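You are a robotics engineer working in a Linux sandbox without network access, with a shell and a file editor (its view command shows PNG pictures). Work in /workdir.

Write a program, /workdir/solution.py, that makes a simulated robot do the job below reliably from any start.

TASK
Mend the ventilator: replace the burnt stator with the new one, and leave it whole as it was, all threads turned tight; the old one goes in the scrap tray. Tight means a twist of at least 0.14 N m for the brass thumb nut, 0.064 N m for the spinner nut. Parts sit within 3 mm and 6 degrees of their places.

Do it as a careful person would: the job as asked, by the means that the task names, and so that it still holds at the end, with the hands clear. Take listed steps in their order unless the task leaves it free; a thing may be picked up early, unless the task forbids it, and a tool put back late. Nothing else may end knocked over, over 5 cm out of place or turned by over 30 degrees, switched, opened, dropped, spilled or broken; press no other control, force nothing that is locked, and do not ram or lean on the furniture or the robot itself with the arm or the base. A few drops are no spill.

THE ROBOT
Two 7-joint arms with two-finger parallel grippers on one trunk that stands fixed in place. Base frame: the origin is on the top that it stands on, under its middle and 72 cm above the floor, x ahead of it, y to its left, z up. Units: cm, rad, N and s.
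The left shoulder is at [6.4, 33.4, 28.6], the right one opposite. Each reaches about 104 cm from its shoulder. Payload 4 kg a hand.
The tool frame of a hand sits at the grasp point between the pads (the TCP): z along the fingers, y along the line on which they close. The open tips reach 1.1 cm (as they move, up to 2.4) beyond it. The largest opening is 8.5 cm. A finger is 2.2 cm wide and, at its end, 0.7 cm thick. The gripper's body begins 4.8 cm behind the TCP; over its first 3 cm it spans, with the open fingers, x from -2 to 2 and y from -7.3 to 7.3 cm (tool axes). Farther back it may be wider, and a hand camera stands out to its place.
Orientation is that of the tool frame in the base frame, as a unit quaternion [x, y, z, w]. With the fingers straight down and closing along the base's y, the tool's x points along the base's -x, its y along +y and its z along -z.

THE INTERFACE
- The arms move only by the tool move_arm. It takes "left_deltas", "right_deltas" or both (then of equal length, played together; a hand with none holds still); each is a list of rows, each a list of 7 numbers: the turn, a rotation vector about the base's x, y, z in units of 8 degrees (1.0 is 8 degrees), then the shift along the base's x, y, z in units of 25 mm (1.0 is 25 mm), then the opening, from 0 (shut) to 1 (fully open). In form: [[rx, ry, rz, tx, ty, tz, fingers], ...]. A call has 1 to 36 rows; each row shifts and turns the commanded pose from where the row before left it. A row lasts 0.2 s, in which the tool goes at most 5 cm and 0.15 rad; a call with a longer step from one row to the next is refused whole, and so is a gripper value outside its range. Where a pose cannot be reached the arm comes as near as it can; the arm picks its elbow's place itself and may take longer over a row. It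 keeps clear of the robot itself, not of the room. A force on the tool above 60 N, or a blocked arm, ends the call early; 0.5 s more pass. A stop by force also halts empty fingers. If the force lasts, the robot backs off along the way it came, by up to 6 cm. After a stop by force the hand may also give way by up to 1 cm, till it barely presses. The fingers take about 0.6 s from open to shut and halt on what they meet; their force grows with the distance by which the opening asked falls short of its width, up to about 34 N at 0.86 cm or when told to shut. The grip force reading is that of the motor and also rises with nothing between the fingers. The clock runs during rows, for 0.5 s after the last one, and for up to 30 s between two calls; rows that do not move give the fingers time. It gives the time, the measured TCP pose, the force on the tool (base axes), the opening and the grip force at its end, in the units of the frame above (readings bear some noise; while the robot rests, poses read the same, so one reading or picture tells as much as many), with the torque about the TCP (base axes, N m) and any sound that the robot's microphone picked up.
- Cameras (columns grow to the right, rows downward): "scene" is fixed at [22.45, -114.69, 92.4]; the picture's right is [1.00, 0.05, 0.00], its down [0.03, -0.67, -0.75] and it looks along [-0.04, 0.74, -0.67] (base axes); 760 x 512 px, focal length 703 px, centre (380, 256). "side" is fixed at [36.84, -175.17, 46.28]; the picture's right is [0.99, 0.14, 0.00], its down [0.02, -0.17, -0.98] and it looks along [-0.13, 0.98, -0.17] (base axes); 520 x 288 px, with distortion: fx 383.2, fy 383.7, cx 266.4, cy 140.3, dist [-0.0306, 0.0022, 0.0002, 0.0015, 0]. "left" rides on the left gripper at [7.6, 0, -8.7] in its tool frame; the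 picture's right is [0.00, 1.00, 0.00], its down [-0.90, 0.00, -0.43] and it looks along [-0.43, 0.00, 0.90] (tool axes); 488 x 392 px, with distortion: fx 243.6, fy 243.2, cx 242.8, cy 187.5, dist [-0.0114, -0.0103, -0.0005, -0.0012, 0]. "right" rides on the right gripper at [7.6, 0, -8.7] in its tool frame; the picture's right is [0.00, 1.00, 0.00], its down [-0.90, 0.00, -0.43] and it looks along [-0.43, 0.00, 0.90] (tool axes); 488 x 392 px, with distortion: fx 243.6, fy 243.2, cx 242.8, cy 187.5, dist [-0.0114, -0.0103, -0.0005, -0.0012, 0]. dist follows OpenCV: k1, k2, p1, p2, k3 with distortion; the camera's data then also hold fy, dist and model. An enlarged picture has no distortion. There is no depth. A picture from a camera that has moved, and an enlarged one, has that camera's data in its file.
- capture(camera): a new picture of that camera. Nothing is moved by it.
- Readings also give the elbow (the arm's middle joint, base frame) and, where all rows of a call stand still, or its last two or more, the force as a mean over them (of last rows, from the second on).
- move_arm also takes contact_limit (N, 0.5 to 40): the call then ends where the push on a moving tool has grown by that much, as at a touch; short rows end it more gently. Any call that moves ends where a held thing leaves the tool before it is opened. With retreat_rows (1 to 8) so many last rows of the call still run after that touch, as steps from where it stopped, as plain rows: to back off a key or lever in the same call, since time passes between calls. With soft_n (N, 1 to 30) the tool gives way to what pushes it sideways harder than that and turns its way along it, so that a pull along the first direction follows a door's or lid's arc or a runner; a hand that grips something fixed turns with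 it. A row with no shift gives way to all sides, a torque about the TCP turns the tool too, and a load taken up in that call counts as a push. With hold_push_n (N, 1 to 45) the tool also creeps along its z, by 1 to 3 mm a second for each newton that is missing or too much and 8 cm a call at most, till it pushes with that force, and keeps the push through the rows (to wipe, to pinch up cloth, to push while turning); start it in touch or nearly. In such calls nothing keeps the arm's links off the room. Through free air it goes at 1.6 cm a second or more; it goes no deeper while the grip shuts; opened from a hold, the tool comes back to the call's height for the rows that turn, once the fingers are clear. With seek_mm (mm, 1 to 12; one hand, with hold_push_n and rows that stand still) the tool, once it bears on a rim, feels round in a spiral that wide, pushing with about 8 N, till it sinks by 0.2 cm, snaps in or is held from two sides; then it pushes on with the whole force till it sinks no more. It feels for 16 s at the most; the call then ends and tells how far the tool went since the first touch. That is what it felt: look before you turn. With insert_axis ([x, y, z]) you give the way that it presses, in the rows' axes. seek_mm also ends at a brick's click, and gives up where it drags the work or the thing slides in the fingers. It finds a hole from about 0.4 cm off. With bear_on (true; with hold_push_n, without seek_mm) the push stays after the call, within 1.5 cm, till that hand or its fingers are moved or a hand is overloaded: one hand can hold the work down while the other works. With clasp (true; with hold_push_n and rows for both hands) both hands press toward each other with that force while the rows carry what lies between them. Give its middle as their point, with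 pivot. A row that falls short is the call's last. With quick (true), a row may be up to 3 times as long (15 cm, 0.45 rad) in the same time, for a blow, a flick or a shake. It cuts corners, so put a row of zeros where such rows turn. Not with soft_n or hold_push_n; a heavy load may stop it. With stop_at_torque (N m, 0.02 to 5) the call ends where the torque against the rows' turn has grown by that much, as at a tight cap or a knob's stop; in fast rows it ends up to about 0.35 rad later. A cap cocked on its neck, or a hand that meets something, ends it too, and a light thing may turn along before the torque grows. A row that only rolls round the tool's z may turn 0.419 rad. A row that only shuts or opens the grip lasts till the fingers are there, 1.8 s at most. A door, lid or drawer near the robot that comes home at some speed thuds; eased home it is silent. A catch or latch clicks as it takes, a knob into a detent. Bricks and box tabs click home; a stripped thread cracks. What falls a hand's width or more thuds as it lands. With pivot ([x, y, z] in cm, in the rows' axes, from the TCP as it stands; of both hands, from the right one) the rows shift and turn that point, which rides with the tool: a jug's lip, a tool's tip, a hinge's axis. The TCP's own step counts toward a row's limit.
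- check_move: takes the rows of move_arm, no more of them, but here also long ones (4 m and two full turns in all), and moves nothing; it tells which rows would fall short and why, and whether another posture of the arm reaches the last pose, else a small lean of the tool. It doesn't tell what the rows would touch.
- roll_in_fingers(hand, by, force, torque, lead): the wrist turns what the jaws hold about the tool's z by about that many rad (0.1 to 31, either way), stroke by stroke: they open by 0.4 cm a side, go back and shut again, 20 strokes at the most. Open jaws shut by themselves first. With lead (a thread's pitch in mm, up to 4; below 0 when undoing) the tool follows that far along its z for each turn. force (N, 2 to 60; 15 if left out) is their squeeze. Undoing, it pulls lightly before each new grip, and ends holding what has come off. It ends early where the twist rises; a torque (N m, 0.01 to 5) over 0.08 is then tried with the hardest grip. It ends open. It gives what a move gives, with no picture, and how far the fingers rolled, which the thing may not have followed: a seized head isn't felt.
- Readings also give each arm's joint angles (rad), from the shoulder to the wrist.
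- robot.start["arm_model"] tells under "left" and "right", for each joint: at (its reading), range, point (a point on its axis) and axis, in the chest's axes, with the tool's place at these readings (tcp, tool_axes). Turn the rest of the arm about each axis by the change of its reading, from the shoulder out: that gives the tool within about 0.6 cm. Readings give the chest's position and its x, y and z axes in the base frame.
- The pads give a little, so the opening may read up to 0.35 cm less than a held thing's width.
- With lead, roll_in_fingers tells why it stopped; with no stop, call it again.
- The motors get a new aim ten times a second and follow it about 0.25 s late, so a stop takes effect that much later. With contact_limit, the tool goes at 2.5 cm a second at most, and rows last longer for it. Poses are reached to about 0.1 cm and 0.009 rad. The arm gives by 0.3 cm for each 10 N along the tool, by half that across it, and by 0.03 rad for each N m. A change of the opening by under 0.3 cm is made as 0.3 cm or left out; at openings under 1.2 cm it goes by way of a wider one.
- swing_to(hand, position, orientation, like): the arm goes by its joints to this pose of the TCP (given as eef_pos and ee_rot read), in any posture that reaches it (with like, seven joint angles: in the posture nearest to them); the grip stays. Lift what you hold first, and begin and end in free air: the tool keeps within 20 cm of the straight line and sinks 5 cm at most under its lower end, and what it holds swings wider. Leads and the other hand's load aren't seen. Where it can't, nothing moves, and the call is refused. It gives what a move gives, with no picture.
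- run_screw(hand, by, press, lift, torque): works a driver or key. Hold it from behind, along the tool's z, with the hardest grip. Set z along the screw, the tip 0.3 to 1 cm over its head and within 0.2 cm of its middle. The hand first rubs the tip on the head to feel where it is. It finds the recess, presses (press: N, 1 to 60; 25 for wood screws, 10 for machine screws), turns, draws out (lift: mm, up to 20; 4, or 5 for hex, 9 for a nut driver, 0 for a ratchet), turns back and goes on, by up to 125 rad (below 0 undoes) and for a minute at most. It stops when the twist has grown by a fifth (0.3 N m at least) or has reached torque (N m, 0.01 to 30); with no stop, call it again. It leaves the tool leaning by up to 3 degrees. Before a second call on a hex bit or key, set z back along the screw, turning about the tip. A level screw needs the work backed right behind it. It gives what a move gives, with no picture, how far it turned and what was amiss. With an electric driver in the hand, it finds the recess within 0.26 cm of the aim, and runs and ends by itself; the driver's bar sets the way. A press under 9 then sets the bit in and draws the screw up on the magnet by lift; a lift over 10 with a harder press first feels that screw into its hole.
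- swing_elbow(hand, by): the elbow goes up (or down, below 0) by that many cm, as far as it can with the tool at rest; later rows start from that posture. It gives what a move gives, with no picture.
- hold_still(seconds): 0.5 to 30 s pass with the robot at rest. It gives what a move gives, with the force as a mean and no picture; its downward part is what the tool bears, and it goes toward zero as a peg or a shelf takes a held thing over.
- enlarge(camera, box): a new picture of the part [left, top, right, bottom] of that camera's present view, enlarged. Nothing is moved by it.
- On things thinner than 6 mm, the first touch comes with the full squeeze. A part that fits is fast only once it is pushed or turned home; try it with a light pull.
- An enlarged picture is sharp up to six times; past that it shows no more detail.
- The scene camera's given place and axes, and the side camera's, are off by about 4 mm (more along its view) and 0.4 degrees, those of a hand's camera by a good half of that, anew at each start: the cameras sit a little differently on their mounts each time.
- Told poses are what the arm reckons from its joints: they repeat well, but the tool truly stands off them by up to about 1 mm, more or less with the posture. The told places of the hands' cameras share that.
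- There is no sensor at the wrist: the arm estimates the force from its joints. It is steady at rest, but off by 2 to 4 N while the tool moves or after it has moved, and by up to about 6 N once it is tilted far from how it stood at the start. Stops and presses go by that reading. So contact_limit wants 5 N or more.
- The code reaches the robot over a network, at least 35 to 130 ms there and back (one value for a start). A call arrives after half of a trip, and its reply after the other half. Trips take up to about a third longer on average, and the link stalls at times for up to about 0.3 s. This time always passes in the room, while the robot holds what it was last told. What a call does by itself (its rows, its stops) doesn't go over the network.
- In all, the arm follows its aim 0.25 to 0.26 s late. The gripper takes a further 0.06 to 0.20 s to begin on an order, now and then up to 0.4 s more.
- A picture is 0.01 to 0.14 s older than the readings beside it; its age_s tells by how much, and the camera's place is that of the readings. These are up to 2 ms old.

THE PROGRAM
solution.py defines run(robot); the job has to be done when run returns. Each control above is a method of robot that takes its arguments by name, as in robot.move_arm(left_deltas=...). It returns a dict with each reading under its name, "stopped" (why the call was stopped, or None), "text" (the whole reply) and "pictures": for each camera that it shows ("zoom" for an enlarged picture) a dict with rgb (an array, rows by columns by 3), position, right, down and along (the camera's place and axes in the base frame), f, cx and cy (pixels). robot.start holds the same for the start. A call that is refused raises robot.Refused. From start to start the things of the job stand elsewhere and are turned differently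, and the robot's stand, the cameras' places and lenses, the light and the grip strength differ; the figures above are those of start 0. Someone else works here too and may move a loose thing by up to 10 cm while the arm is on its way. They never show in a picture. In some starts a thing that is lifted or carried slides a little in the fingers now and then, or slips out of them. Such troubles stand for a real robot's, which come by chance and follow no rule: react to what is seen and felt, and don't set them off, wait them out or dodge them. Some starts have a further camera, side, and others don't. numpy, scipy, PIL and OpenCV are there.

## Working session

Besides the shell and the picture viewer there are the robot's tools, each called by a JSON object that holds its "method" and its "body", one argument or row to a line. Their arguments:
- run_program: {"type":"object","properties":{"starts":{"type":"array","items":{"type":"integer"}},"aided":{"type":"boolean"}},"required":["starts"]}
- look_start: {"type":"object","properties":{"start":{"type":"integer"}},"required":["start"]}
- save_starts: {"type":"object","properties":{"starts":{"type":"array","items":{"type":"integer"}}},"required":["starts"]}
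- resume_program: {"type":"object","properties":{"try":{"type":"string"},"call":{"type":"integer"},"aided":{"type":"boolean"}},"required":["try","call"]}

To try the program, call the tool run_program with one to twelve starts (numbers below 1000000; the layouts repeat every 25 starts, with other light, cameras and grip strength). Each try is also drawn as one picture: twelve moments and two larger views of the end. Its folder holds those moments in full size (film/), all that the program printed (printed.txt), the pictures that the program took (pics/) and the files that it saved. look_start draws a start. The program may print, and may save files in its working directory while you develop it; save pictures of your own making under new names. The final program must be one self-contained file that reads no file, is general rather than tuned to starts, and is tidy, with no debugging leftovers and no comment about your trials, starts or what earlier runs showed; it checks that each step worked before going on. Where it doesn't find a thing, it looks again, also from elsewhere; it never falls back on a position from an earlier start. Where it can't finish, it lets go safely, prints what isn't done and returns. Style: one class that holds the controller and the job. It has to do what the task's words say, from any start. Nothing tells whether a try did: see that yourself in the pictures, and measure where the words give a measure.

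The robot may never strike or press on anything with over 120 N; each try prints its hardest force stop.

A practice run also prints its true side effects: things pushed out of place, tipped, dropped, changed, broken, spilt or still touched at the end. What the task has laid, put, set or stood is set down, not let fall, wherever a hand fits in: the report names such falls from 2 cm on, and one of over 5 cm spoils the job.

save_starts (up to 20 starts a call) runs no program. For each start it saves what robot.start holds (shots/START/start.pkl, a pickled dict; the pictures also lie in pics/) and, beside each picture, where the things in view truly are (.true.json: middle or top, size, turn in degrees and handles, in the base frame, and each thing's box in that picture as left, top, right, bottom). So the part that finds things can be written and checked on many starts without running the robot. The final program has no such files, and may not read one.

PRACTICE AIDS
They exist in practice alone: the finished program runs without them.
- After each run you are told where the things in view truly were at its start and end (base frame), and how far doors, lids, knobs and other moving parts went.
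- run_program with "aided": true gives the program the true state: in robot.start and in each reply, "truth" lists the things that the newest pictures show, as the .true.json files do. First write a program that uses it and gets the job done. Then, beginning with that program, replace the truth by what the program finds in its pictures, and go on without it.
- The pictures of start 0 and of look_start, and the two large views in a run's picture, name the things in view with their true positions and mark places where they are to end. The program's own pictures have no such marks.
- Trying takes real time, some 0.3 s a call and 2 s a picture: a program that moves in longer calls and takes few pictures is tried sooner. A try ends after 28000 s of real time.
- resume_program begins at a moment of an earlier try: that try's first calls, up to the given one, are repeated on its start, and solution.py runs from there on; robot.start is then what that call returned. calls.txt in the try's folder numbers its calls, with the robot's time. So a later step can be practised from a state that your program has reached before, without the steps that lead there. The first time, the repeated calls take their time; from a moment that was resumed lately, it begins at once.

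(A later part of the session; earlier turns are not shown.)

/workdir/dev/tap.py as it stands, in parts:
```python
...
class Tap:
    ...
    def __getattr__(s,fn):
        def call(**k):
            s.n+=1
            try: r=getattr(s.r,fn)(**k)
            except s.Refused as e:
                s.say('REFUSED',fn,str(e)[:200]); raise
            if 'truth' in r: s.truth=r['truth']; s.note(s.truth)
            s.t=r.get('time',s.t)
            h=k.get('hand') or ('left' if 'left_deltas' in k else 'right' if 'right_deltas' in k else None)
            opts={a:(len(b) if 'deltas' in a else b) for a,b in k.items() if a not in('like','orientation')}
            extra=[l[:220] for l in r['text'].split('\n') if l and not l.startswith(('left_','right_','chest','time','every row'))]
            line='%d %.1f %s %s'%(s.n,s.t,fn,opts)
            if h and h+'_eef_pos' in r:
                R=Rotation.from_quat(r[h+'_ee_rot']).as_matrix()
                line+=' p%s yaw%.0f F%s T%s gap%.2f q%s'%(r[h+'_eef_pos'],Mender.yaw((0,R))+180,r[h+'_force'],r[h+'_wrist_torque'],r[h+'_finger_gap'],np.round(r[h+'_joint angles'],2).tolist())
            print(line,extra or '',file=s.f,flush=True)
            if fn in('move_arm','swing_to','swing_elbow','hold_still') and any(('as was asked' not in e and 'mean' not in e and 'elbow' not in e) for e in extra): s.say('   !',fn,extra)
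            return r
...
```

```bash
cd /workdir; sed -i "s/'time','every row'))\]/'time','every row')) and 'joints allow' not in l]/; s/if fn in('move_arm','swing_to','swing_elbow','hold_still')/if fn in('move_arm','swing_to','hold_still')/" dev/tap.py
cat > dev/lg.sh <<'E'
# lg.sh run from to
awk -v a=$2 -v b=$3 '($1!="#" && $1>=a && $1<=b){p=1} ($1!="#" && $1>b){exit} p' /workdir/runs/$1/log.txt | grep -v "check_move {[^}]*} *$\|#    ! " | sed -E "s/\"(left|right) joints allow[^\"]*\",? ?//; s/_deltas//; s/'//g; s/, /,/g; s/\[\]$//; s/the force on the tool changed by as much as was asked.*/CONTACT/" | cut -c1-${4:-300}
E
sh dev/lg.sh 021_start3 436 450 420; grep -hv "joints allow\|swing_elbow" runs/021_start[019]/printed.txt | grep -v "inspect\|take\|set_down\|wind\|comes_off" | cut -c1-200
```

```text
436 834.0 hold_still {seconds: 0.5} 
437 834.0 enlarge {camera: left,box: [156,150,329,289]} [2.80 times; it has an f,cx and cy of its own]
#    inspect new stator [-1.4 18.5  0. ] new stato [-1.4,18.5,2.2] y-134 t0
439 835.2 move_arm {left: 2} p[0.61,16.4,9.04] yaw136 F[-0.3,0.7,1.7] T[-0.14,-0.37,-0.29] gap8.53 q[0.89,0.77,-0.48,2.21,-0.13,0.93,2.65] 
440 838.4 move_arm {left: 13,contact_limit: 9} p[-0.67,17.52,3.16] yaw136 F[-0.2,-1.1,2.5] T[-0.04,-0.37,-0.33] gap8.53 q[0.95,0.93,-0.44,2.25,-0.1,0.72,2.67] 
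441 839.2 move_arm {left: 1} p[-0.56,17.61,3.14] yaw136 F[-0.3,-1.2,2.5] T[-0.01,-0.38,-0.39] gap8.53 q[0.94,0.93,-0.43,2.26,-0.1,0.71,2.67] 
442 840.1 move_arm {left: 1} p[-0.46,17.63,3.25] yaw136 F[-0.7,-1.4,3.3] T[-0.06,-0.47,-0.44] gap8.53 q[0.94,0.93,-0.43,2.26,-0.1,0.72,2.67] 
443 841.3 move_arm {left: 1} p[-0.46,17.61,3.25] yaw136 F[-1.1,-2.2,2.9] T[-0.15,-0.49,-0.41] gap7.39 q[0.94,0.93,-0.43,2.26,-0.1,0.72,2.67] 
444 842.7 move_arm {left: 4} p[-0.52,17.66,7.27] yaw136 F[-0.2,-1.5,-5.1] T[0.18,-0.2,-0.55] gap7.39 q[0.91,0.82,-0.48,2.26,-0.12,0.83,2.64] 
# insert left 181.0
445 844.1 swing_elbow {hand: left,by: 25.0} p[-0.52,17.67,7.2] yaw136 F[0.2,-0.1,-4.8] T[0.01,-0.13,-0.34] gap7.39 q[1.1,0.76,-0.22,2.27,-0.32,0.87,2.9] [left hand out of reach,approached as far as the arm can: row 1]
447 846.1 move_arm {left: 8} p[10.17,16.45,13.45] yaw155 F[-1.1,1.1,1.0] T[-0.16,-0.36,-0.25] gap6.24 q[0.54,0.62,-0.35,2.15,-0.17,1.14,2.81] [stopped in row 7 (left hand): the held thing left the tool; the commanded pose is now the measured one]
# recover new stator
448 847.5 move_arm {left: 4} p[10.16,16.51,18.47] yaw155 F[-1.3,-2.6,-0.2] T[0.43,-0.28,-0.7] gap6.24 q[0.51,0.49,-0.38,2.11,-0.19,1.31,2.79] [heard: thud]
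# search new stator
449 849.0 swing_elbow {hand: left,by: 25.0} p[10.16,16.48,18.43] yaw155 F[-1.2,-2.7,0.8] T[0.34,-0.47,-0.73] gap6.24 q[0.76,0.46,-0.05,2.12,-0.27,1.34,2.95] [left hand out of reach,approached as far as the arm can: row 1]
[77 95s]    locate tray scrap tra [20.7, 4.0, 0.4] y-90 tNone
[77 95s]    locate new stator new stato [6.7, -45.2, 2.2] y171 t0
[121 170s] mounts {'left': [0.34, -0.23, 0.1, 0.15, 0.23, 0.04], 'right': [-0.26, 0.07, 0.31, 0.03, 0.06, -0.0]}
[133 192s] bar_blades ('spinner', 336, 0, 120)
[153 268s] ['cage roto [19.2, -25.0, 7.6] y128 t0', 'fan impel [19.4, -24.4, 12.1] y108 t0', 'spinner n [19.2, -25.0, 15.2] y-61 t0']
[358 698s]    tray scrap tra [20.7, 4.0, 0.4] y-90 tNone
[369 710s]    tray scrap tra [20.7, 4.0, 0.4] y-90 tNone
[374 715s]    seat new stator ['rear moto [19.2, -25.0, 5.0] y90 t0', 'cage roto [19.2, -24.9, 7.6] y124 t0']
[392 735s] insert right 180.0
[407 750s]    held new stator [ 19.19 -24.94  15.3 ] -180 new stato [19.2, -25.0, 17.4] y-90 t0
[425 783s]    seat shell ['rear moto [19.2, -25.0, 5.0] y90 t0', 'cage roto [19.2, -25.0, 7.6] y124 t0']
[434 793s] insert left 45.0
[440 798s]    held shell [ 19.2  -24.9   15.59] 0 front mot [19.1, -24.9, 17.5] y90 t1
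[451 816s]    seat second nut ['rear moto [19.2, -25.0, 5.0] y90 t0', 'cage roto [19.2, -25.0, 7.6] y124 t0']
[460 825s] insert left -45.0
[464 829s]    held second nut [ 16.1  -21.88  15.72] -225 brass thu [16.1, -21.9, 16.6] y-103 t0
[478 845s] tighten ('second nut', -45, 0, 96)
[501 960s]    seat first nut ['rear moto [19.2, -25.0, 5.0] y90 t0', 'cage roto [19.2, -24.9, 7.6] y124 t0']
[510 970s] insert left -45.0
[514 974s]    held first nut [ 22.07 -27.94  15.29] -45 brass thu [22.1, -28.0, 16.1] y-66 t0
[531 993s] tighten ('first nut', -45, 0, 96)
[552 1113s]    seat collar ['rear moto [19.2, -25.0, 5.0] y90 t0', 'cage roto [19.2, -25.0, 7.6] y124 t0']
[561 1122s] insert left 300.0
[567 1127s]    held collar [ 19.2  -25.08  15.27] 0 dust coll [19.2, -25.1, 15.9] y88 t0
[580 1143s]    seat impeller ['rear moto [19.2, -25.0, 5.0] y90 t0', 'cage roto [19.2, -25.0, 7.6] y124 t0']
[593 1157s] insert left 34.0
[599 1164s]    held impeller [ 19.23 -25.07  15.15] 34 fan impel [19.3, -24.4, 16.9] y124 t0
[616 1181s]    seat spinner ['rear moto [19.2, -25.0, 5.0] y90 t0', 'cage roto [19.2, -25.0, 7.6] y124 t0']
[626 1192s] insert left 420.0
[633 1198s]    held spinner [ 19.18 -25.01  15.14] -90 spinner n [19.2, -25.0, 16.3] y-151 t0
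[642 1208s] FAILED Blocked('the left arm has no clear way')
Traceback (most recent call last):
  File "solution.py", line 1300, in practise
    try: getattr(m,job)(); tap.say('DONE')
         ~~~~~~~~~~~~~~^^
  File "solution.py", line 1358, in mend
    super().mend(); s.robot.capture(camera='scene')
    ~~~~~~~~~~~~^^
  File "solution.py", line 1210, in mend
    self.screw_on("spinner")
    ~~~~~~~~~~~~~^^^^^^^^^^^
  File "solution.py", line 1095, in screw_on
    stroke = self.start_turning(name)
  File "solution.py", line 1027, in start_turning
    if self.reach_for(name, self.worker, stroke.lean, stroke.yaw):
       ~~~~~~~~~~~~~~^^^^^^^^^^^^^^^^^^^^^^^^^^^^^^^^^^^^^^^^^^^^
  File "solution.py", line 856, in reach_for
    self.travel(hand, self.backed(self.grip_pose(name, expected[0], yaw, lean)), self.opening(name))
    ~~~~~~~~~~~^^^^^^^^^^^^^^^^^^^^^^^^^^^^^^^^^^^^^^^^^^^^^^^^^^^^^^^^^^^^^^^^^^^^^^^^^^^^^^^^^^^^^
  File "solution.py", line 476, in travel
    raise self.Blocked("the %s arm has no clear way" % hand)
<run_path>.Mender.Blocked: the left arm has no clear way

[73 90s]    locate tray scrap tra [15.7, 19.0, 0.4] y-90 tNone
[73 90s]    locate new stator new stato [5.0, -21.4, 2.2] y107 t0
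[133 186s] mounts {'left': [-0.0, -0.09, -0.16, 0.15, -0.17, -0.01], 'right': [-0.28, 0.09, 0.2, 0.14, -0.01, 0.1]}
[142 204s] bar_blades ('spinner', 282, 0, 120)
[166 284s] ['cage roto [14.2, -10.0, 7.6] y121 t0', 'fan impel [14.5, -9.4, 12.1] y101 t0', 'spinner n [14.2, -10.0, 15.2] y-39 t0']
[369 735s]    tray scrap tra [15.7, 19.0, 0.4] y-90 tNone
[379 748s]    tray scrap tra [15.7, 19.0, 0.4] y-90 tNone
[387 760s]    seat new stator ['rear moto [14.2, -10.0, 5.0] y90 t0', 'cage roto [14.2, -9.9, 7.6] y119 t0']
[400 774s] insert right 180.0
[409 783s]    held new stator [ 14.06 -10.    15.21] 0 new stato [14.0, -10.0, 17.3] y90 t0
[431 819s]    seat shell ['rear moto [14.2, -10.0, 5.0] y90 t0', 'cage roto [14.1, -10.0, 7.6] y119 t0']
[440 830s] insert left 225.0
[446 836s]    held shell [ 14.2  -10.01  15.11] -1 front mot [14.2, -10.0, 16.9] y89 t0
[457 856s]    seat second nut ['rear moto [14.2, -10.0, 5.0] y90 t0', 'cage roto [14.2, -9.9, 7.6] y119 t0']
[469 869s] insert left -45.0
[473 873s]    held second nut [11.27 -7.02 15.19] -226 brass thu [11.4, -7.0, 16.0] y-87 t0
[488 891s] tighten ('second nut', -45, 0, 96)
[509 1008s]    seat first nut ['rear moto [14.2, -9.9, 5.0] y90 t0', 'cage roto [14.2, -9.9, 7.6] y119 t0']
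[521 1021s] insert left -45.0
[525 1025s]    held first nut [ 17.08 -12.81  15.24] -45 brass thu [17.2, -12.8, 16.2] y-79 t1
[539 1043s] tighten ('first nut', -45, 0, 96)
[560 1159s]    seat collar ['rear moto [14.2, -10.0, 5.0] y90 t0', 'cage roto [14.2, -9.9, 7.6] y119 t0']
[572 1173s] insert left 300.0
[578 1179s]    held collar [14.15 -9.97 15.35] 0 dust coll [14.2, -10.0, 16.0] y91 t0
[592 1196s]    seat impeller ['rear moto [14.2, -10.0, 5.0] y90 t0', 'cage roto [14.2, -9.9, 7.6] y119 t0']
[605 1210s] insert left 299.0
[611 1216s]    held impeller [ 14.23 -10.    15.21] 29 fan impel [14.4, -9.4, 16.9] y119 t0
[627 1233s]    seat spinner ['rear moto [14.2, -10.0, 5.0] y90 t0', 'cage roto [14.2, -9.9, 7.6] y119 t0']
[636 1245s] insert left 600.0
[642 1250s]    held spinner [14.27 -9.96 15.18] -30 spinner n [14.2, -10.0, 16.3] y-70 t0
[659 1269s] bar_blades ('spinner', 282, 0, 120)
[663 1277s] tighten ('spinner', 282, 0, 120)
[689 1366s] ['cage roto [14.2, -9.9, 7.6] y88 t0', 'fan impel [14.4, -9.3, 12.1] y108 t0', 'spinner n [14.2, -9.9, 15.0] y-101 t0']
[694 1372s] DONE
[68 88s]    locate tray scrap tra [10.7, 14.0, 0.4] y-90 tNone
[68 88s]    locate new stator new stato [-6.2, -40.8, 2.2] y127 t0
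[112 170s] mounts {'left': [0.09, 0.17, -0.16, 0.16, 0.14, 0.01], 'right': [-0.36, -0.05, 0.08, -0.13, -0.07, 0.16]}
[123 190s] bar_blades ('spinner', 276, 0, 120)
[149 270s] ['cage roto [9.2, -15.0, 7.6] y121 t0', 'fan impel [9.4, -14.4, 12.1] y101 t0', 'spinner n [9.2, -15.0, 15.2] y-53 t0']
[409 798s]    tray scrap tra [10.7, 14.0, 0.4] y-90 tNone
[419 810s]    tray scrap tra [10.7, 14.0, 0.4] y-90 tNone
[427 826s]    seat new stator ['rear moto [9.3, -15.0, 5.0] y90 t0', 'cage roto [9.3, -15.0, 7.6] y118 t0']
[444 854s] insert right 180.0
[456 880s]    held new stator [  8.99 -15.04  15.16] 90 new stato [9.0, -15.1, 17.4] y-180 t0
[479 916s]    seat shell ['rear moto [9.3, -15.0, 5.0] y90 t0', 'cage roto [9.3, -15.0, 7.6] y118 t0']
[494 934s] insert left 225.0
[502 941s]    held shell [  9.26 -15.02  15.05] -1 front mot [9.2, -15.1, 16.9] y89 t0
[515 962s]    seat second nut ['rear moto [9.3, -15.0, 5.0] y90 t0', 'cage roto [9.3, -15.0, 7.6] y118 t0']
[527 975s] insert left -45.0
[535 982s]    held second nut [  6.32 -12.16  15.26] -226 brass thu [6.4, -12.1, 16.2] y-92 t1
[551 1002s] tighten ('second nut', -45, 0, 96)
[572 1118s]    seat first nut ['rear moto [9.2, -15.0, 5.0] y90 t0', 'cage roto [9.3, -15.0, 7.6] y118 t0']
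[582 1131s] insert left -45.0
[589 1137s]    held first nut [ 12.09 -17.93  15.26] -45 brass thu [12.1, -17.9, 16.2] y-91 t0
[609 1160s] tighten ('first nut', -45, 0, 96)
[630 1275s]    seat collar ['rear moto [9.2, -15.0, 5.0] y91 t0', 'cage roto [9.2, -15.0, 7.6] y119 t0']
[640 1287s] insert left 300.0
[646 1292s]    held collar [  9.14 -14.95  15.27] 0 dust coll [9.2, -14.9, 15.9] y90 t0
[660 1309s]    seat impeller ['rear moto [9.2, -15.0, 5.0] y91 t0', 'cage roto [9.2, -15.0, 7.6] y119 t0']
[676 1328s] insert left 329.0
[688 1339s]    held impeller [  9.19 -14.97  15.28] 29 fan impel [9.3, -14.3, 17.0] y119 t0
[706 1358s]    seat spinner ['rear moto [9.2, -15.0, 5.0] y91 t0', 'cage roto [9.2, -15.0, 7.6] y119 t0']
[717 1372s] insert left 360.0
[723 1378s]    held spinner [  9.2  -14.95  15.23] 60 spinner n [9.2, -14.9, 16.4] y7 t0
[737 1395s] bar_blades ('spinner', 276, 0, 120)
[742 1404s] tighten ('spinner', 276, 0, 120)
[762 1484s] ['cage roto [9.2, -14.9, 7.6] y87 t0', 'fan impel [9.4, -14.3, 12.1] y108 t0', 'spinner n [9.2, -14.9, 15.0] y-26 t0']
[770 1494s] DONE
```

View /workdir/runs/021_start3/film.png

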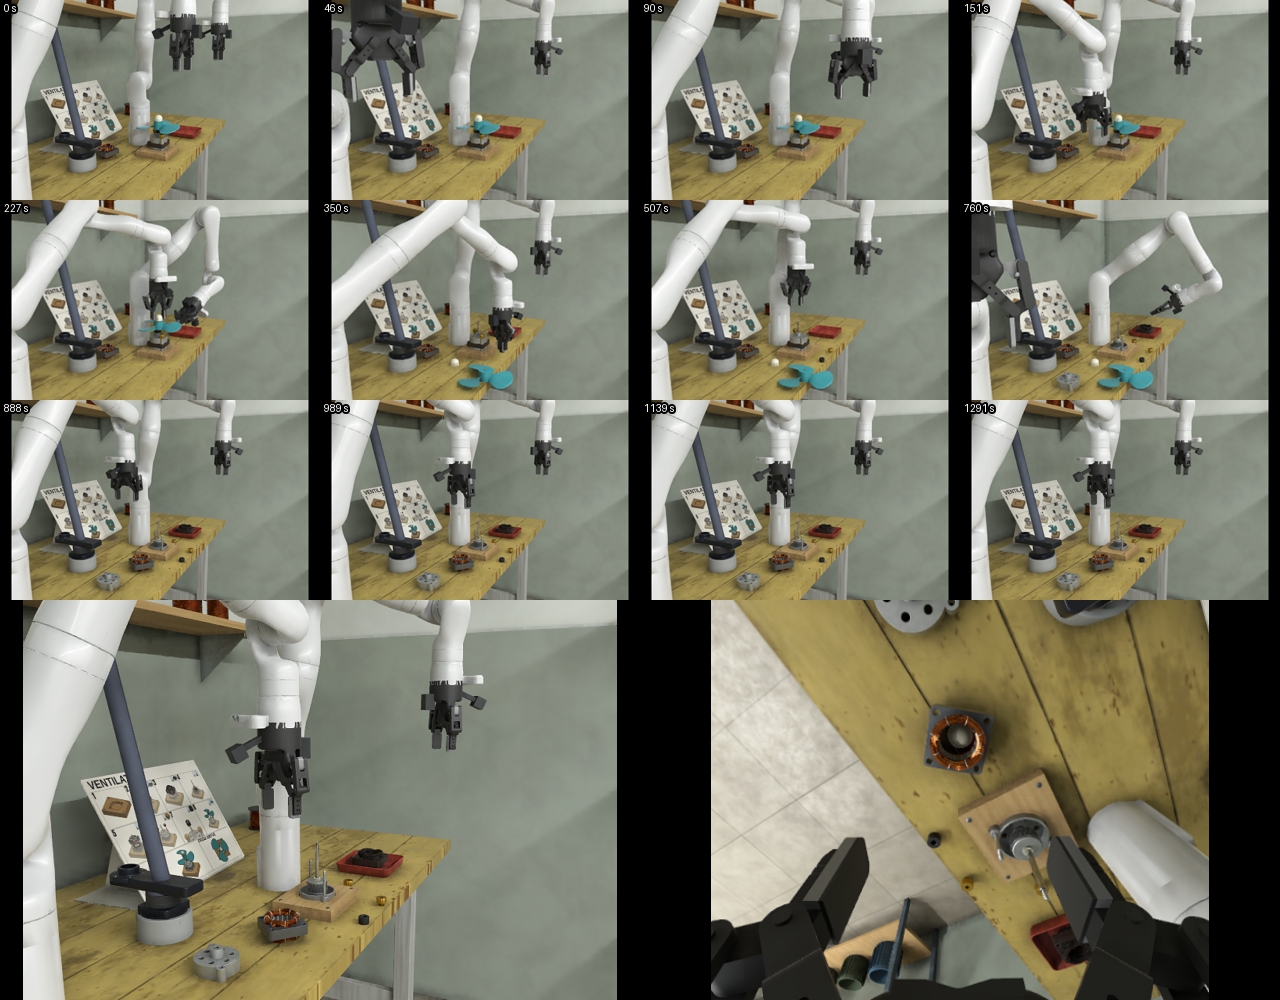

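```bash
cd /workdir && ls -la . src dev runs | head -100 && wc -l src/*.py dev/*.py
```

```text
.:
total 104
drwxr-xr-x  8 agent agent  4096 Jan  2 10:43 .
drwxr-xr-x 22 root  root   4096 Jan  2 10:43 ..
drwxr-xr-x  2 agent agent  4096 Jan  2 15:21 dev
drwxr-xr-x  2 agent agent  4096 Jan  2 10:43 pics
drwxr-xr-x 29 agent agent  4096 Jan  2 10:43 runs
drwxr-xr-x 33 agent agent  4096 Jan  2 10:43 shots
-rw-r--r--  1 agent agent 72585 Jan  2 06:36 solution.py
drwxr-xr-x  2 agent agent  4096 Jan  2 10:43 src
drwxr-xr-x  3 agent agent  4096 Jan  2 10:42 start0

dev:
total 96
drwxr-xr-x 2 agent agent 4096 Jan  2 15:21 .
drwxr-xr-x 8 agent agent 4096 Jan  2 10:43 ..
-rw-r--r-- 1 agent agent 3314 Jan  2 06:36 aid.py
-rw-r--r-- 1 agent agent  228 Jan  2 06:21 allfake.sh
-rw-r--r-- 1 agent agent 4572 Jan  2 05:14 base.py
-rw-r--r-- 1 agent agent 1075 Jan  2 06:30 d.py
-rw-r--r-- 1 agent agent 1831 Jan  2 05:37 e1.py
-rw-r--r-- 1 agent agent 1764 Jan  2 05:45 e2.py
-rw-r--r-- 1 agent agent 1474 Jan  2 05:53 e3.py
-rw-r--r-- 1 agent agent 1144 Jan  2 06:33 e4.py
-rw-r--r-- 1 agent agent 2430 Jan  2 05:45 exp.py
-rw-r--r-- 1 agent agent 7484 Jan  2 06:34 fake.py
-rw-r--r-- 1 agent agent 1321 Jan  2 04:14 kin.py
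-rw-r--r-- 1 agent agent  354 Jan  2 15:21 lg.sh
-rw-r--r-- 1 agent agent  673 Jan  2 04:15 mont.py
-rw-r--r-- 1 agent agent 1165 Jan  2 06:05 off.py
-rw-r--r-- 1 agent agent 1490 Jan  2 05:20 ortho.py
-rw-r--r-- 1 agent agent 1413 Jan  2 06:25 plot.py
-rw-r--r-- 1 agent agent 1439 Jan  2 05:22 sph.py
-rw-r--r-- 1 agent agent  240 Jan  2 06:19 sub.py
-rw-r--r-- 1 agent agent 4479 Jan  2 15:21 tap.py

runs:
total 116
drwxr-xr-x 29 agent agent 4096 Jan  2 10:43 .
drwxr-xr-x  8 agent agent 4096 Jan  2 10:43 ..
drwxr-xr-x  3 agent agent 4096 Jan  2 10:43 002_start1
drwxr-xr-x  2 agent agent 4096 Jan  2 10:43 004_start8
drwxr-xr-x  2 agent agent 4096 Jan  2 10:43 005_start8
drwxr-xr-x  2 agent agent 4096 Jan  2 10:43 006_start8
drwxr-xr-x  2 agent agent 4096 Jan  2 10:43 007_start8
drwxr-xr-x  2 agent agent 4096 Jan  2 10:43 008_start8
drwxr-xr-x  2 agent agent 4096 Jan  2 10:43 009_start8
drwxr-xr-x  2 agent agent 4096 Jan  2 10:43 010_start8
drwxr-xr-x  2 agent agent 4096 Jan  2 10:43 011_start8
drwxr-xr-x  2 agent agent 4096 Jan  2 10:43 012_start8
drwxr-xr-x  2 agent agent 4096 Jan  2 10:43 013_start8
drwxr-xr-x  2 agent agent 4096 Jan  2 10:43 014_start8
drwxr-xr-x  2 agent agent 4096 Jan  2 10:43 015_start0
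drwxr-xr-x  2 agent agent 4096 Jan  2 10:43 015_start17
drwxr-xr-x  2 agent agent 4096 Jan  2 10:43 015_start2
drwxr-xr-x  2 agent agent 4096 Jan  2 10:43 015_start3
drwxr-xr-x  2 agent agent 4096 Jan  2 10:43 015_start4
drwxr-xr-x  2 agent agent 4096 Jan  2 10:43 015_start9
drwxr-xr-x  2 agent agent 4096 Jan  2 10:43 016_start8
drwxr-xr-x  2 agent agent 4096 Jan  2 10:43 017_start8
drwxr-xr-x  2 agent agent 4096 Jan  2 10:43 018_start8
drwxr-xr-x  2 agent agent 4096 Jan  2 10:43 019_start8
drwxr-xr-x  2 agent agent 4096 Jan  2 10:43 020_start3
drwxr-xr-x  2 agent agent 4096 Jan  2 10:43 021_start0
drwxr-xr-x  2 agent agent 4096 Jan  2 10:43 021_start1
drwxr-xr-x  2 agent agent 4096 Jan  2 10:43 021_start3
drwxr-xr-x  2 agent agent 4096 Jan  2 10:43 021_start9

src:
total 84
drwxr-xr-x 2 agent agent  4096 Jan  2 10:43 .
drwxr-xr-x 8 agent agent  4096 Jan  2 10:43 ..
-rw-r--r-- 1 agent agent  3949 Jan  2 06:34 10_head.py
-rw-r--r-- 1 agent agent 11850 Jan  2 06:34 20_arm.py
-rw-r--r-- 1 agent agent 10270 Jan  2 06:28 30_move.py
-rw-r--r-- 1 agent agent  6466 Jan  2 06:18 40_see.py
-rw-r--r-- 1 agent agent  6600 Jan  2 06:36 50_survey.py
-rw-r--r-- 1 agent agent 12915 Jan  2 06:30 60_handle.py
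-rw-r--r-- 1 agent agent 12756 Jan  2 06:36 70_job.py
    77 src/10_head.py
   225 src/20_arm.py
   206 src/30_move.py
   118 src/40_see.py
   115 src/50_survey.py
   233 src/60_handle.py
   260 src/70_job.py
    55 dev/aid.py
    75 dev/base.py
    17 dev/d.py
    22 dev/e1.py
    29 dev/e2.py
    26 dev/e3.py
    20 dev/e4.py
    34 dev/exp.py
   117 dev/fake.py
    28 dev/kin.py
    16 dev/mont.py
    21 dev/off.py
    24 dev/ortho.py
    26 dev/plot.py
    27 dev/sph.py
     5 dev/sub.py
    70 dev/tap.py
  1846 total
```

```bash
cd /workdir && cat src/10_head.py src/20_arm.py
```

```text
"""Mend the ventilator: swap its burnt stator for the new one and build it up again.

Lengths are in cm and angles in degrees, unless a name or a comment says otherwise.
A pose is a place and a rotation matrix; a part's place is the middle of its underside.
"""
from itertools import combinations, product
from types import SimpleNamespace

import cv2
import numpy as np
from scipy import ndimage
from scipy.optimize import least_squares
from scipy.sparse.csgraph import dijkstra
from scipy.spatial.transform import Rotation


class Mender:
    """The controller and the job."""

    HANDS = ("left", "right")
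    UP = np.array([0.0, 0.0, 1.0])
    FULL_GAP = 8.5
    CAMERA_AT = np.array([7.6, 0.0, -8.6])
    # The mast between the arms, as spheres: x, y, z, radius.
    MAST = np.array([(0, 0, 2.5, 5.2)]
                    + [(x, y, 9.8, 1.9) for x in (-8, -5, -2, 1, 4, 6.5) for y in (-1.7, 1.7)]
                    + [(-0.27 * (z - 10), 0, z, 2.3) for z in range(12, 80, 3)])
    BENCH_LOW, BENCH_HIGH, CELL = np.array([-30.0, -85.0]), np.array([45.0, 85.0]), 0.5

    # The ventilator. seat: height of a part's underside when it is built in; width: between the
    # fingers; hold and floor: the height at which they take it and the lowest that they may reach;
    # period: the turn after which it looks the same; leans: how the hand may lean at the motor.
    PARTS = {kind: SimpleNamespace(**dict(zip(
        ("seat", "height", "radius", "width", "hold", "floor", "period", "leans"), row))) for kind, row in {
        "spinner": (13.8, 2.3, 1.6, 3.2, 0.9, 0.25, 30, (0,)),
        "impeller": (10.4, 3.4, 9.4, 3.96, 3.1, 2.43, 360, (0, -18, 18)),
        "collar": (8.8, 1.4, 1.05, 2.12, 0.9, 0.22, 30, (0,)),
        "nut": (7.4, 1.8, 1.1, 2.2, 1.3, 0.69, 30, (0, 6, -6)),
        "shell": (5.2, 3.6, 4.9, 2.12, 3.1, 2.42, 180, (0,)),
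        "stator": (2.15, 4.3, 4.9, 7.4, 2.0, 1.35, 90, (-60, -47))}.items()}
    # Threads: turns from first catch to tight, rise per turn, the hand's sweep, twist to tighten in N m.
    THREADS = {"spinner": SimpleNamespace(turns=3.0, pitch=0.08, sweep=120.0, twist=0.11),
               "nut": SimpleNamespace(turns=6.0, pitch=0.1, sweep=96.0, twist=0.24)}
    STUDS = {"first nut": np.array([2.93, -2.93, 0.0]), "second nut": np.array([-2.93, 2.93, 0.0])}
    BASE_TOP, STUD_TOP, SHAFT_TOP, CLEAR, TRAY_FLOOR = 2.3, 8.8, 13.8, 15.2, 0.4
    BLADE_GAP = 42.0

    class Slipped(Exception):
        """The part has left the fingers."""

    class Blocked(Exception):
        """The arm cannot get to a pose."""

    def __init__(self, robot):
        self.robot = robot
        self.now = robot.start
        chest = np.array(self.now["chest position"], float)
        self.arm = {}
        for hand, side in zip(self.HANDS, (1, -1)):
            model = robot.start["arm_model"][hand]
            axes = np.array(model["axis"], float)
            self.arm[hand] = SimpleNamespace(
                at=np.array(model["at"]), range=np.array(model["range"]),
                points=np.array(model["point"]) + chest,
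                axes=axes / np.linalg.norm(axes, axis=1, keepdims=True),
                tcp=np.array(model["tcp"]) + chest,
                tool=Rotation.from_matrix(np.array(model["tool_axes"]).T).as_matrix(),
                side=side, home=(np.array([38.0, 55.0 * side, 32.0]), self.tool(34 * side)),
                aim=self.pose(hand), gap=self.now[hand + "_finger_gap"], mount=np.zeros(6), held=None, barred=[])
        for hand, arm in self.arm.items():
            arm.resting = self.spheres(hand, self.postures(hand, arm.home[0][None], arm.home[1][None])[0])
        self.cells = self.grid(self.BENCH_LOW, self.BENCH_HIGH, self.CELL)
        self.bare = np.zeros(self.cells.shape[:2], bool)
        self.columns, self.bounds = np.zeros((0, 4)), np.array([-68.0, 68.0])
        self.things, self.seats, self.built = {}, {}, set()
        self.worker, self.helper = self.HANDS

    # ------------------------------------------------------------------ geometry

    @staticmethod
    def spin(angle):
        """Rotation about the vertical; an array of angles gives an array of them."""
        return Rotation.from_rotvec(np.multiply.outer(angle, [0.0, 0.0, 1.0]), degrees=True).as_matrix()

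    @staticmethod
    def heading(angle):
        return np.array([np.cos(np.radians(angle)), np.sin(np.radians(angle)), 0.0])

    @staticmethod
    def bearing(vector):
        return float(np.degrees(np.arctan2(vector[1], vector[0])))

    @staticmethod
    def wrap(angle, period=360.0):
        return (angle + period / 2) % period - period / 2

    @classmethod
    def yaw(cls, pose):
        return cls.bearing(pose[1][:, 1]) - 90.0

    @staticmethod
    def compose(outer, inner):
        return outer[0] + outer[1] @ inner[0], outer[1] @ inner[1]

    @staticmethod
    def invert(pose):
        return -pose[1].T @ pose[0], pose[1].T

    @classmethod
    def tool(cls, yaw, lean=0.0):
        """Fingers down, camera toward yaw; the hand leans toward (+) or away from (-) the camera."""
        tip = Rotation.from_euler("y", lean, degrees=True).as_matrix()
        return cls.spin(yaw) @ tip @ np.diag([1.0, -1.0, -1.0])

    @staticmethod
    def tip(gap):
        """How far the finger tips reach beyond the TCP at this opening."""
        return float(np.sqrt(5.715 ** 2 - (gap / 2 - 0.49) ** 2) - 3.25)

    @staticmethod
    def kind(name):
        return name.split()[-1]

    def part(self, name):
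        return self.PARTS[self.kind(name)]

    # ------------------------------------------------------------------ arm model

    def pose(self, hand):
        return (np.array(self.now[hand + "_eef_pos"], float),
                Rotation.from_quat(self.now[hand + "_ee_rot"]).as_matrix())

    def joints(self, hand):
        return np.array(self.now[hand + "_joint angles"], float)

    def hand_yaw(self, hand):
        return self.yaw(self.arm[hand].aim) + 180.0

    def other(self, hand):
        return self.HANDS[1 - self.HANDS.index(hand)]

    def chain(self, hand, q):
        """Tool poses, joint points and joint axes for a batch of postures."""
        arm = self.arm[hand]
        turn, shift = np.tile(np.eye(3), (len(q), 1, 1)), np.zeros((len(q), 3))
        points, axes = [], []
        for point, axis, angle in zip(arm.points, arm.axes, (q - arm.at).T):
            points.append(turn @ point + shift)
            axes.append(turn @ axis)
            step = Rotation.from_rotvec(axes[-1] * angle[:, None]).as_matrix()
            turn = step @ turn
            shift = np.einsum("nij,nj->ni", step, shift - points[-1]) + points[-1]
        return turn @ arm.tcp + shift, turn @ arm.tool, np.stack(points, 1), np.stack(axes, 1)

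    def solve(self, hand, places, turns, seeds, rounds=25):
        """Postures for a batch of tool poses, and which of the poses they reach."""
        low, high = self.arm[hand].range.T + np.array([[0.05], [-0.05]])
        q = np.array(seeds, float)
        for _ in range(rounds):
            place, turn, points, axes = self.chain(hand, q)
            twist = Rotation.from_matrix(turns @ turn.transpose(0, 2, 1)).as_rotvec()
            error = np.hstack([places - place, 30 * twist])
            reached = np.linalg.norm(error, axis=1) < 0.1
            if reached.all():
                break
            jacobian = np.concatenate([np.cross(axes, place[:, None] - points), 30 * axes], 2)
            for _ in range(2):
                square = jacobian.transpose(0, 2, 1) @ jacobian + 4 * np.eye(6)
                step = (jacobian @ np.linalg.solve(square, error[..., None]))[..., 0]
                jacobian[((q <= low) & (step < 0)) | ((q >= high) & (step > 0))] = 0.0
            step *= 0.4 / np.maximum(0.4, np.abs(step).max(1, keepdims=True))
            q = np.clip(q + step, low, high)
        return q, reached

    def spare(self, hand, q):
        """How far the joints are from their ends, in rad; the elbow's swivel can make up for the last one."""
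        low, high = self.arm[hand].range.T
        return np.minimum(np.minimum(q - low, high - q)[:, :6].min(1), 1.2 - np.abs(np.sin(q[:, 1]) * q[:, 2]))

    def wrists(self, hand, places, turns):
        """The wrist's middle, seen from the shoulder, for a batch of tool poses."""
        arm = self.arm[hand]
        return places - np.linalg.norm(arm.tcp - arm.points[5]) * turns[:, :, 2] - arm.points[1]

    def postures(self, hand, places, turns):
        """Elbow-up postures for a batch of tool poses, found from a straight, unturned arm."""
        wrists = self.wrists(hand, places, turns)
        seeds = np.tile([0.0, 0.45, 0.0, 1.7, 0.0, 1.0, 0.0], (len(places), 1))
        seeds[:, 0] = np.arctan2(wrists[:, 1], wrists[:, 0]) * np.sign(self.arm[hand].axes[0, 2])
        _, turn, _, axes = self.chain(hand, seeds)
        swivel = Rotation.from_matrix(turns @ turn.transpose(0, 2, 1)).as_quat(canonical=True)
        seeds[:, 6] = np.clip(2 * np.arctan2((swivel[:, :3] * axes[:, 6]).sum(1), swivel[:, 3]), -3, 3)
        q, reached = self.solve(hand, places, turns, seeds)
        wound = np.flatnonzero(np.abs(q[:, 6]) > 2.99)
        if len(wound):
            seeds = q[wound] * [1, 1, 1, 1, 1, 1, -1]
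            other, found = self.solve(hand, places[wound], turns[wound], seeds)
            better = found & (~reached[wound] | (np.abs(other[:, 2]) < np.abs(q[wound, 2])))
            q[wound[better]], reached[wound[better]] = other[better], True
        return q, reached

    def body(self, hand, q, gap):
        """Spheres round the hand and round the links, for a batch of postures."""
        half, tip = gap / 2, self.tip(gap)
        side = [(0, half + 0.4, tip - 1.1, 1.1), (0, half + 0.7, tip - 2.9, 1.3),
                (0, half + 1.5, tip - 4.9, 1.9), (0, 3.7 + 0.42 * half, tip - 7.4, 1.7),
                (0, 5.0 + 0.22 * half, -9.0, 1.7), (6.0, 2.6, -15.6, 2.6)]
        balls = np.array(side + [(x, -y, z, r) for x, y, z, r in side]
                         + [(0, 0, -7.4, 2.8), (0, 0, -11, 4.0), (8.3, 0, -10.1, 2.1), (-4.3, 0, -11, 1.9),
                            (0, 0, -15, 4.2), (0, 0, -19, 4.4), (0, 0, -23, 4.4), (0, 0, -27, 4.8)])
        place, turn, points, _ = self.chain(hand, q)
        centres = place[:, None] + balls[:, :3] @ turn.transpose(0, 2, 1)
        along = np.linspace(0, 1, 7)[None, :, None]
        links = np.concatenate([points[:, a, None] * (1 - along) + points[:, b, None] * along
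                                for a, b in ((1, 3), (3, 5))], 1)
        return (centres, balls[:, 3]), (links, np.repeat([6.0, 5.0], 7))

    def spheres(self, hand, q=None, gap=FULL_GAP):
        """The arm in these postures, or as it stands now, as spheres: x, y, z, radius."""
        if q is None:
            q, gap = self.joints(hand)[None], self.now[hand + "_finger_gap"]
        return np.vstack([np.c_[centres.reshape(-1, 3), np.tile(radii, len(q))]
                          for centres, radii in self.body(hand, q, gap)])

    def load(self, hand, q):
        """Spheres round the held part, for a batch of postures."""
        held = self.arm[hand].held
        part = self.part(held.name)
        ring = [self.heading(angle) * (part.radius - part.height / 2) for angle in range(0, 360, 24)]
        balls = held.pose[0] + (np.array(ring + [np.zeros(3)]) + self.UP * part.height / 2) @ held.pose[1].T
        place, turn = self.chain(hand, q)[:2]
        return place[:, None] + balls @ turn.transpose(0, 2, 1), np.full(len(balls), part.height / 2)

    @staticmethod
    def apart(centres, radii, balls):
        distance = np.linalg.norm(centres[:, :, None] - balls[:, :3], axis=3)
        return (distance - radii[:, None] - balls[:, 3]).min((1, 2))

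    @staticmethod
    def above(centres, radii, columns):
        """Least distance from spheres to upright columns (x, y, radius, top)."""
        out = np.linalg.norm(centres[:, :, None, :2] - columns[:, :2], axis=3) - columns[:, 2]
        over = centres[:, :, None, 2] - columns[:, 3]
        distance = np.hypot(np.maximum(out, 0), np.maximum(over, 0)) + np.minimum(np.maximum(out, over), 0)
        return (distance - radii[:, None]).min((1, 2))

    def outline(self, name):
        """A known thing as upright columns: x, y, radius, top."""
        kind, (place, turn) = self.kind(name), self.things[name]
        if kind == "base":
            shape = [(x, y, 2.2, self.BASE_TOP) for x in (-4.6, -1.5, 1.5, 4.6) for y in (-5.6, -2.8, 0, 2.8, 5.6)]
        elif kind == "rotor":
            shape = [(0, 0, 3.7, 6.0), (0, 0, 0.5, self.SHAFT_TOP)]
            shape += [(*stud[:2], 0.5, self.STUD_TOP) for stud in self.STUDS.values()]
        elif kind == "tray":
            shape = [(*(self.spin(side) @ [6.6, along, 0])[:2], 0.7, 2.5)
                     for side in (0, 90, 180, 270) for along in np.arange(-6.4, 6.5, 1.6)] + [(0, 0, 6.5, -2.0)]
        elif kind == "stator":
            shape = [(0, 0, 3.7, 4.3)] + [(x, y, 1.3, 3.2) for x in (-2.5, 2.5) for y in (-2.5, 2.5)]
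        else:
            part = self.part(name)
            shape = [(0, 0, part.radius, min(part.height, 2.3)), (0, 0, part.width / 2, part.height)]
        shape = np.array(shape, float)
        return np.c_[place[:2] + shape[:, :2] @ turn[:2, :2].T, shape[:, 2], place[2] + shape[:, 3]]

    def obstacles(self, skip=()):
        """Columns for the arms' feet, for known things and for whatever else stands on the bench."""
        feet = [(*arm.points[0, :2], 4.8, 30.0) for arm in self.arm.values()]
        return np.vstack([feet, self.columns] + [self.outline(name) for name in self.things if name not in skip])

    def clearance(self, hand, q, gap, skip=(), rival=None):
        """Free room round the arm and its load for a batch of postures."""
        robot = np.vstack([self.MAST + [0, 0, 0, 0.7], self.spheres(self.other(hand)) if rival is None else rival])
        columns, room = self.obstacles(skip), []
        for batch in np.array_split(q, 1 + len(q) // 30):
            (centres, radii), (links, thick) = self.body(hand, batch, gap)
            own = np.linalg.norm(centres[:, :, None] - links[:, None, :3], axis=3) - radii[:, None] - thick[0]
            gaps = [self.above(centres, radii, columns), self.apart(centres, radii, robot),
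                    self.apart(links, thick, robot), own.min((1, 2)) - 0.5,
                    (centres[:, :, 2] - radii).min(1) + 1.5, links[:, :, 0].min(1) + 18.0,
                    (np.ptp(self.bounds) / 2 - np.abs(centres[:, :, 1] - self.bounds.mean()) - radii).min(1)]
            if self.arm[hand].held:
                gaps += [self.above(*self.load(hand, batch), columns), self.apart(*self.load(hand, batch), robot)]
            room.append(np.min(gaps, axis=0))
        return np.concatenate(room)

    def ease(self, hand, places, turns, gap, skip=(), rival=None):
        """How well the arm can take each of these poses: 0 at best, minus infinity where it cannot."""
        ease = np.full(len(places), -np.inf)
        span = np.linalg.norm(self.wrists(hand, places, turns), axis=1)
        usable = (span > 26.0) & (span < 71.5)
        for place, turn in self.arm[hand].barred:
            usable &= (np.linalg.norm(places - place, axis=1) > 3.0) | (np.abs(turns - turn).max((1, 2)) > 0.2)
        index = np.flatnonzero(usable)
        if len(index):
            q, reached = self.postures(hand, places[index], turns[index])
            spare = self.spare(hand, q)
            room = self.clearance(hand, q, gap, skip, self.arm[self.other(hand)].resting if rival is None else rival)
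            cost = (3.0 - np.minimum(room, 3.0)) + 3 * np.maximum(0.6 - spare, 0) + 0.15 * np.abs(q[:, 6])
            ease[index] = np.where(reached & (room > 0.3) & (spare > 0.12), -cost, -np.inf)
        return ease
```

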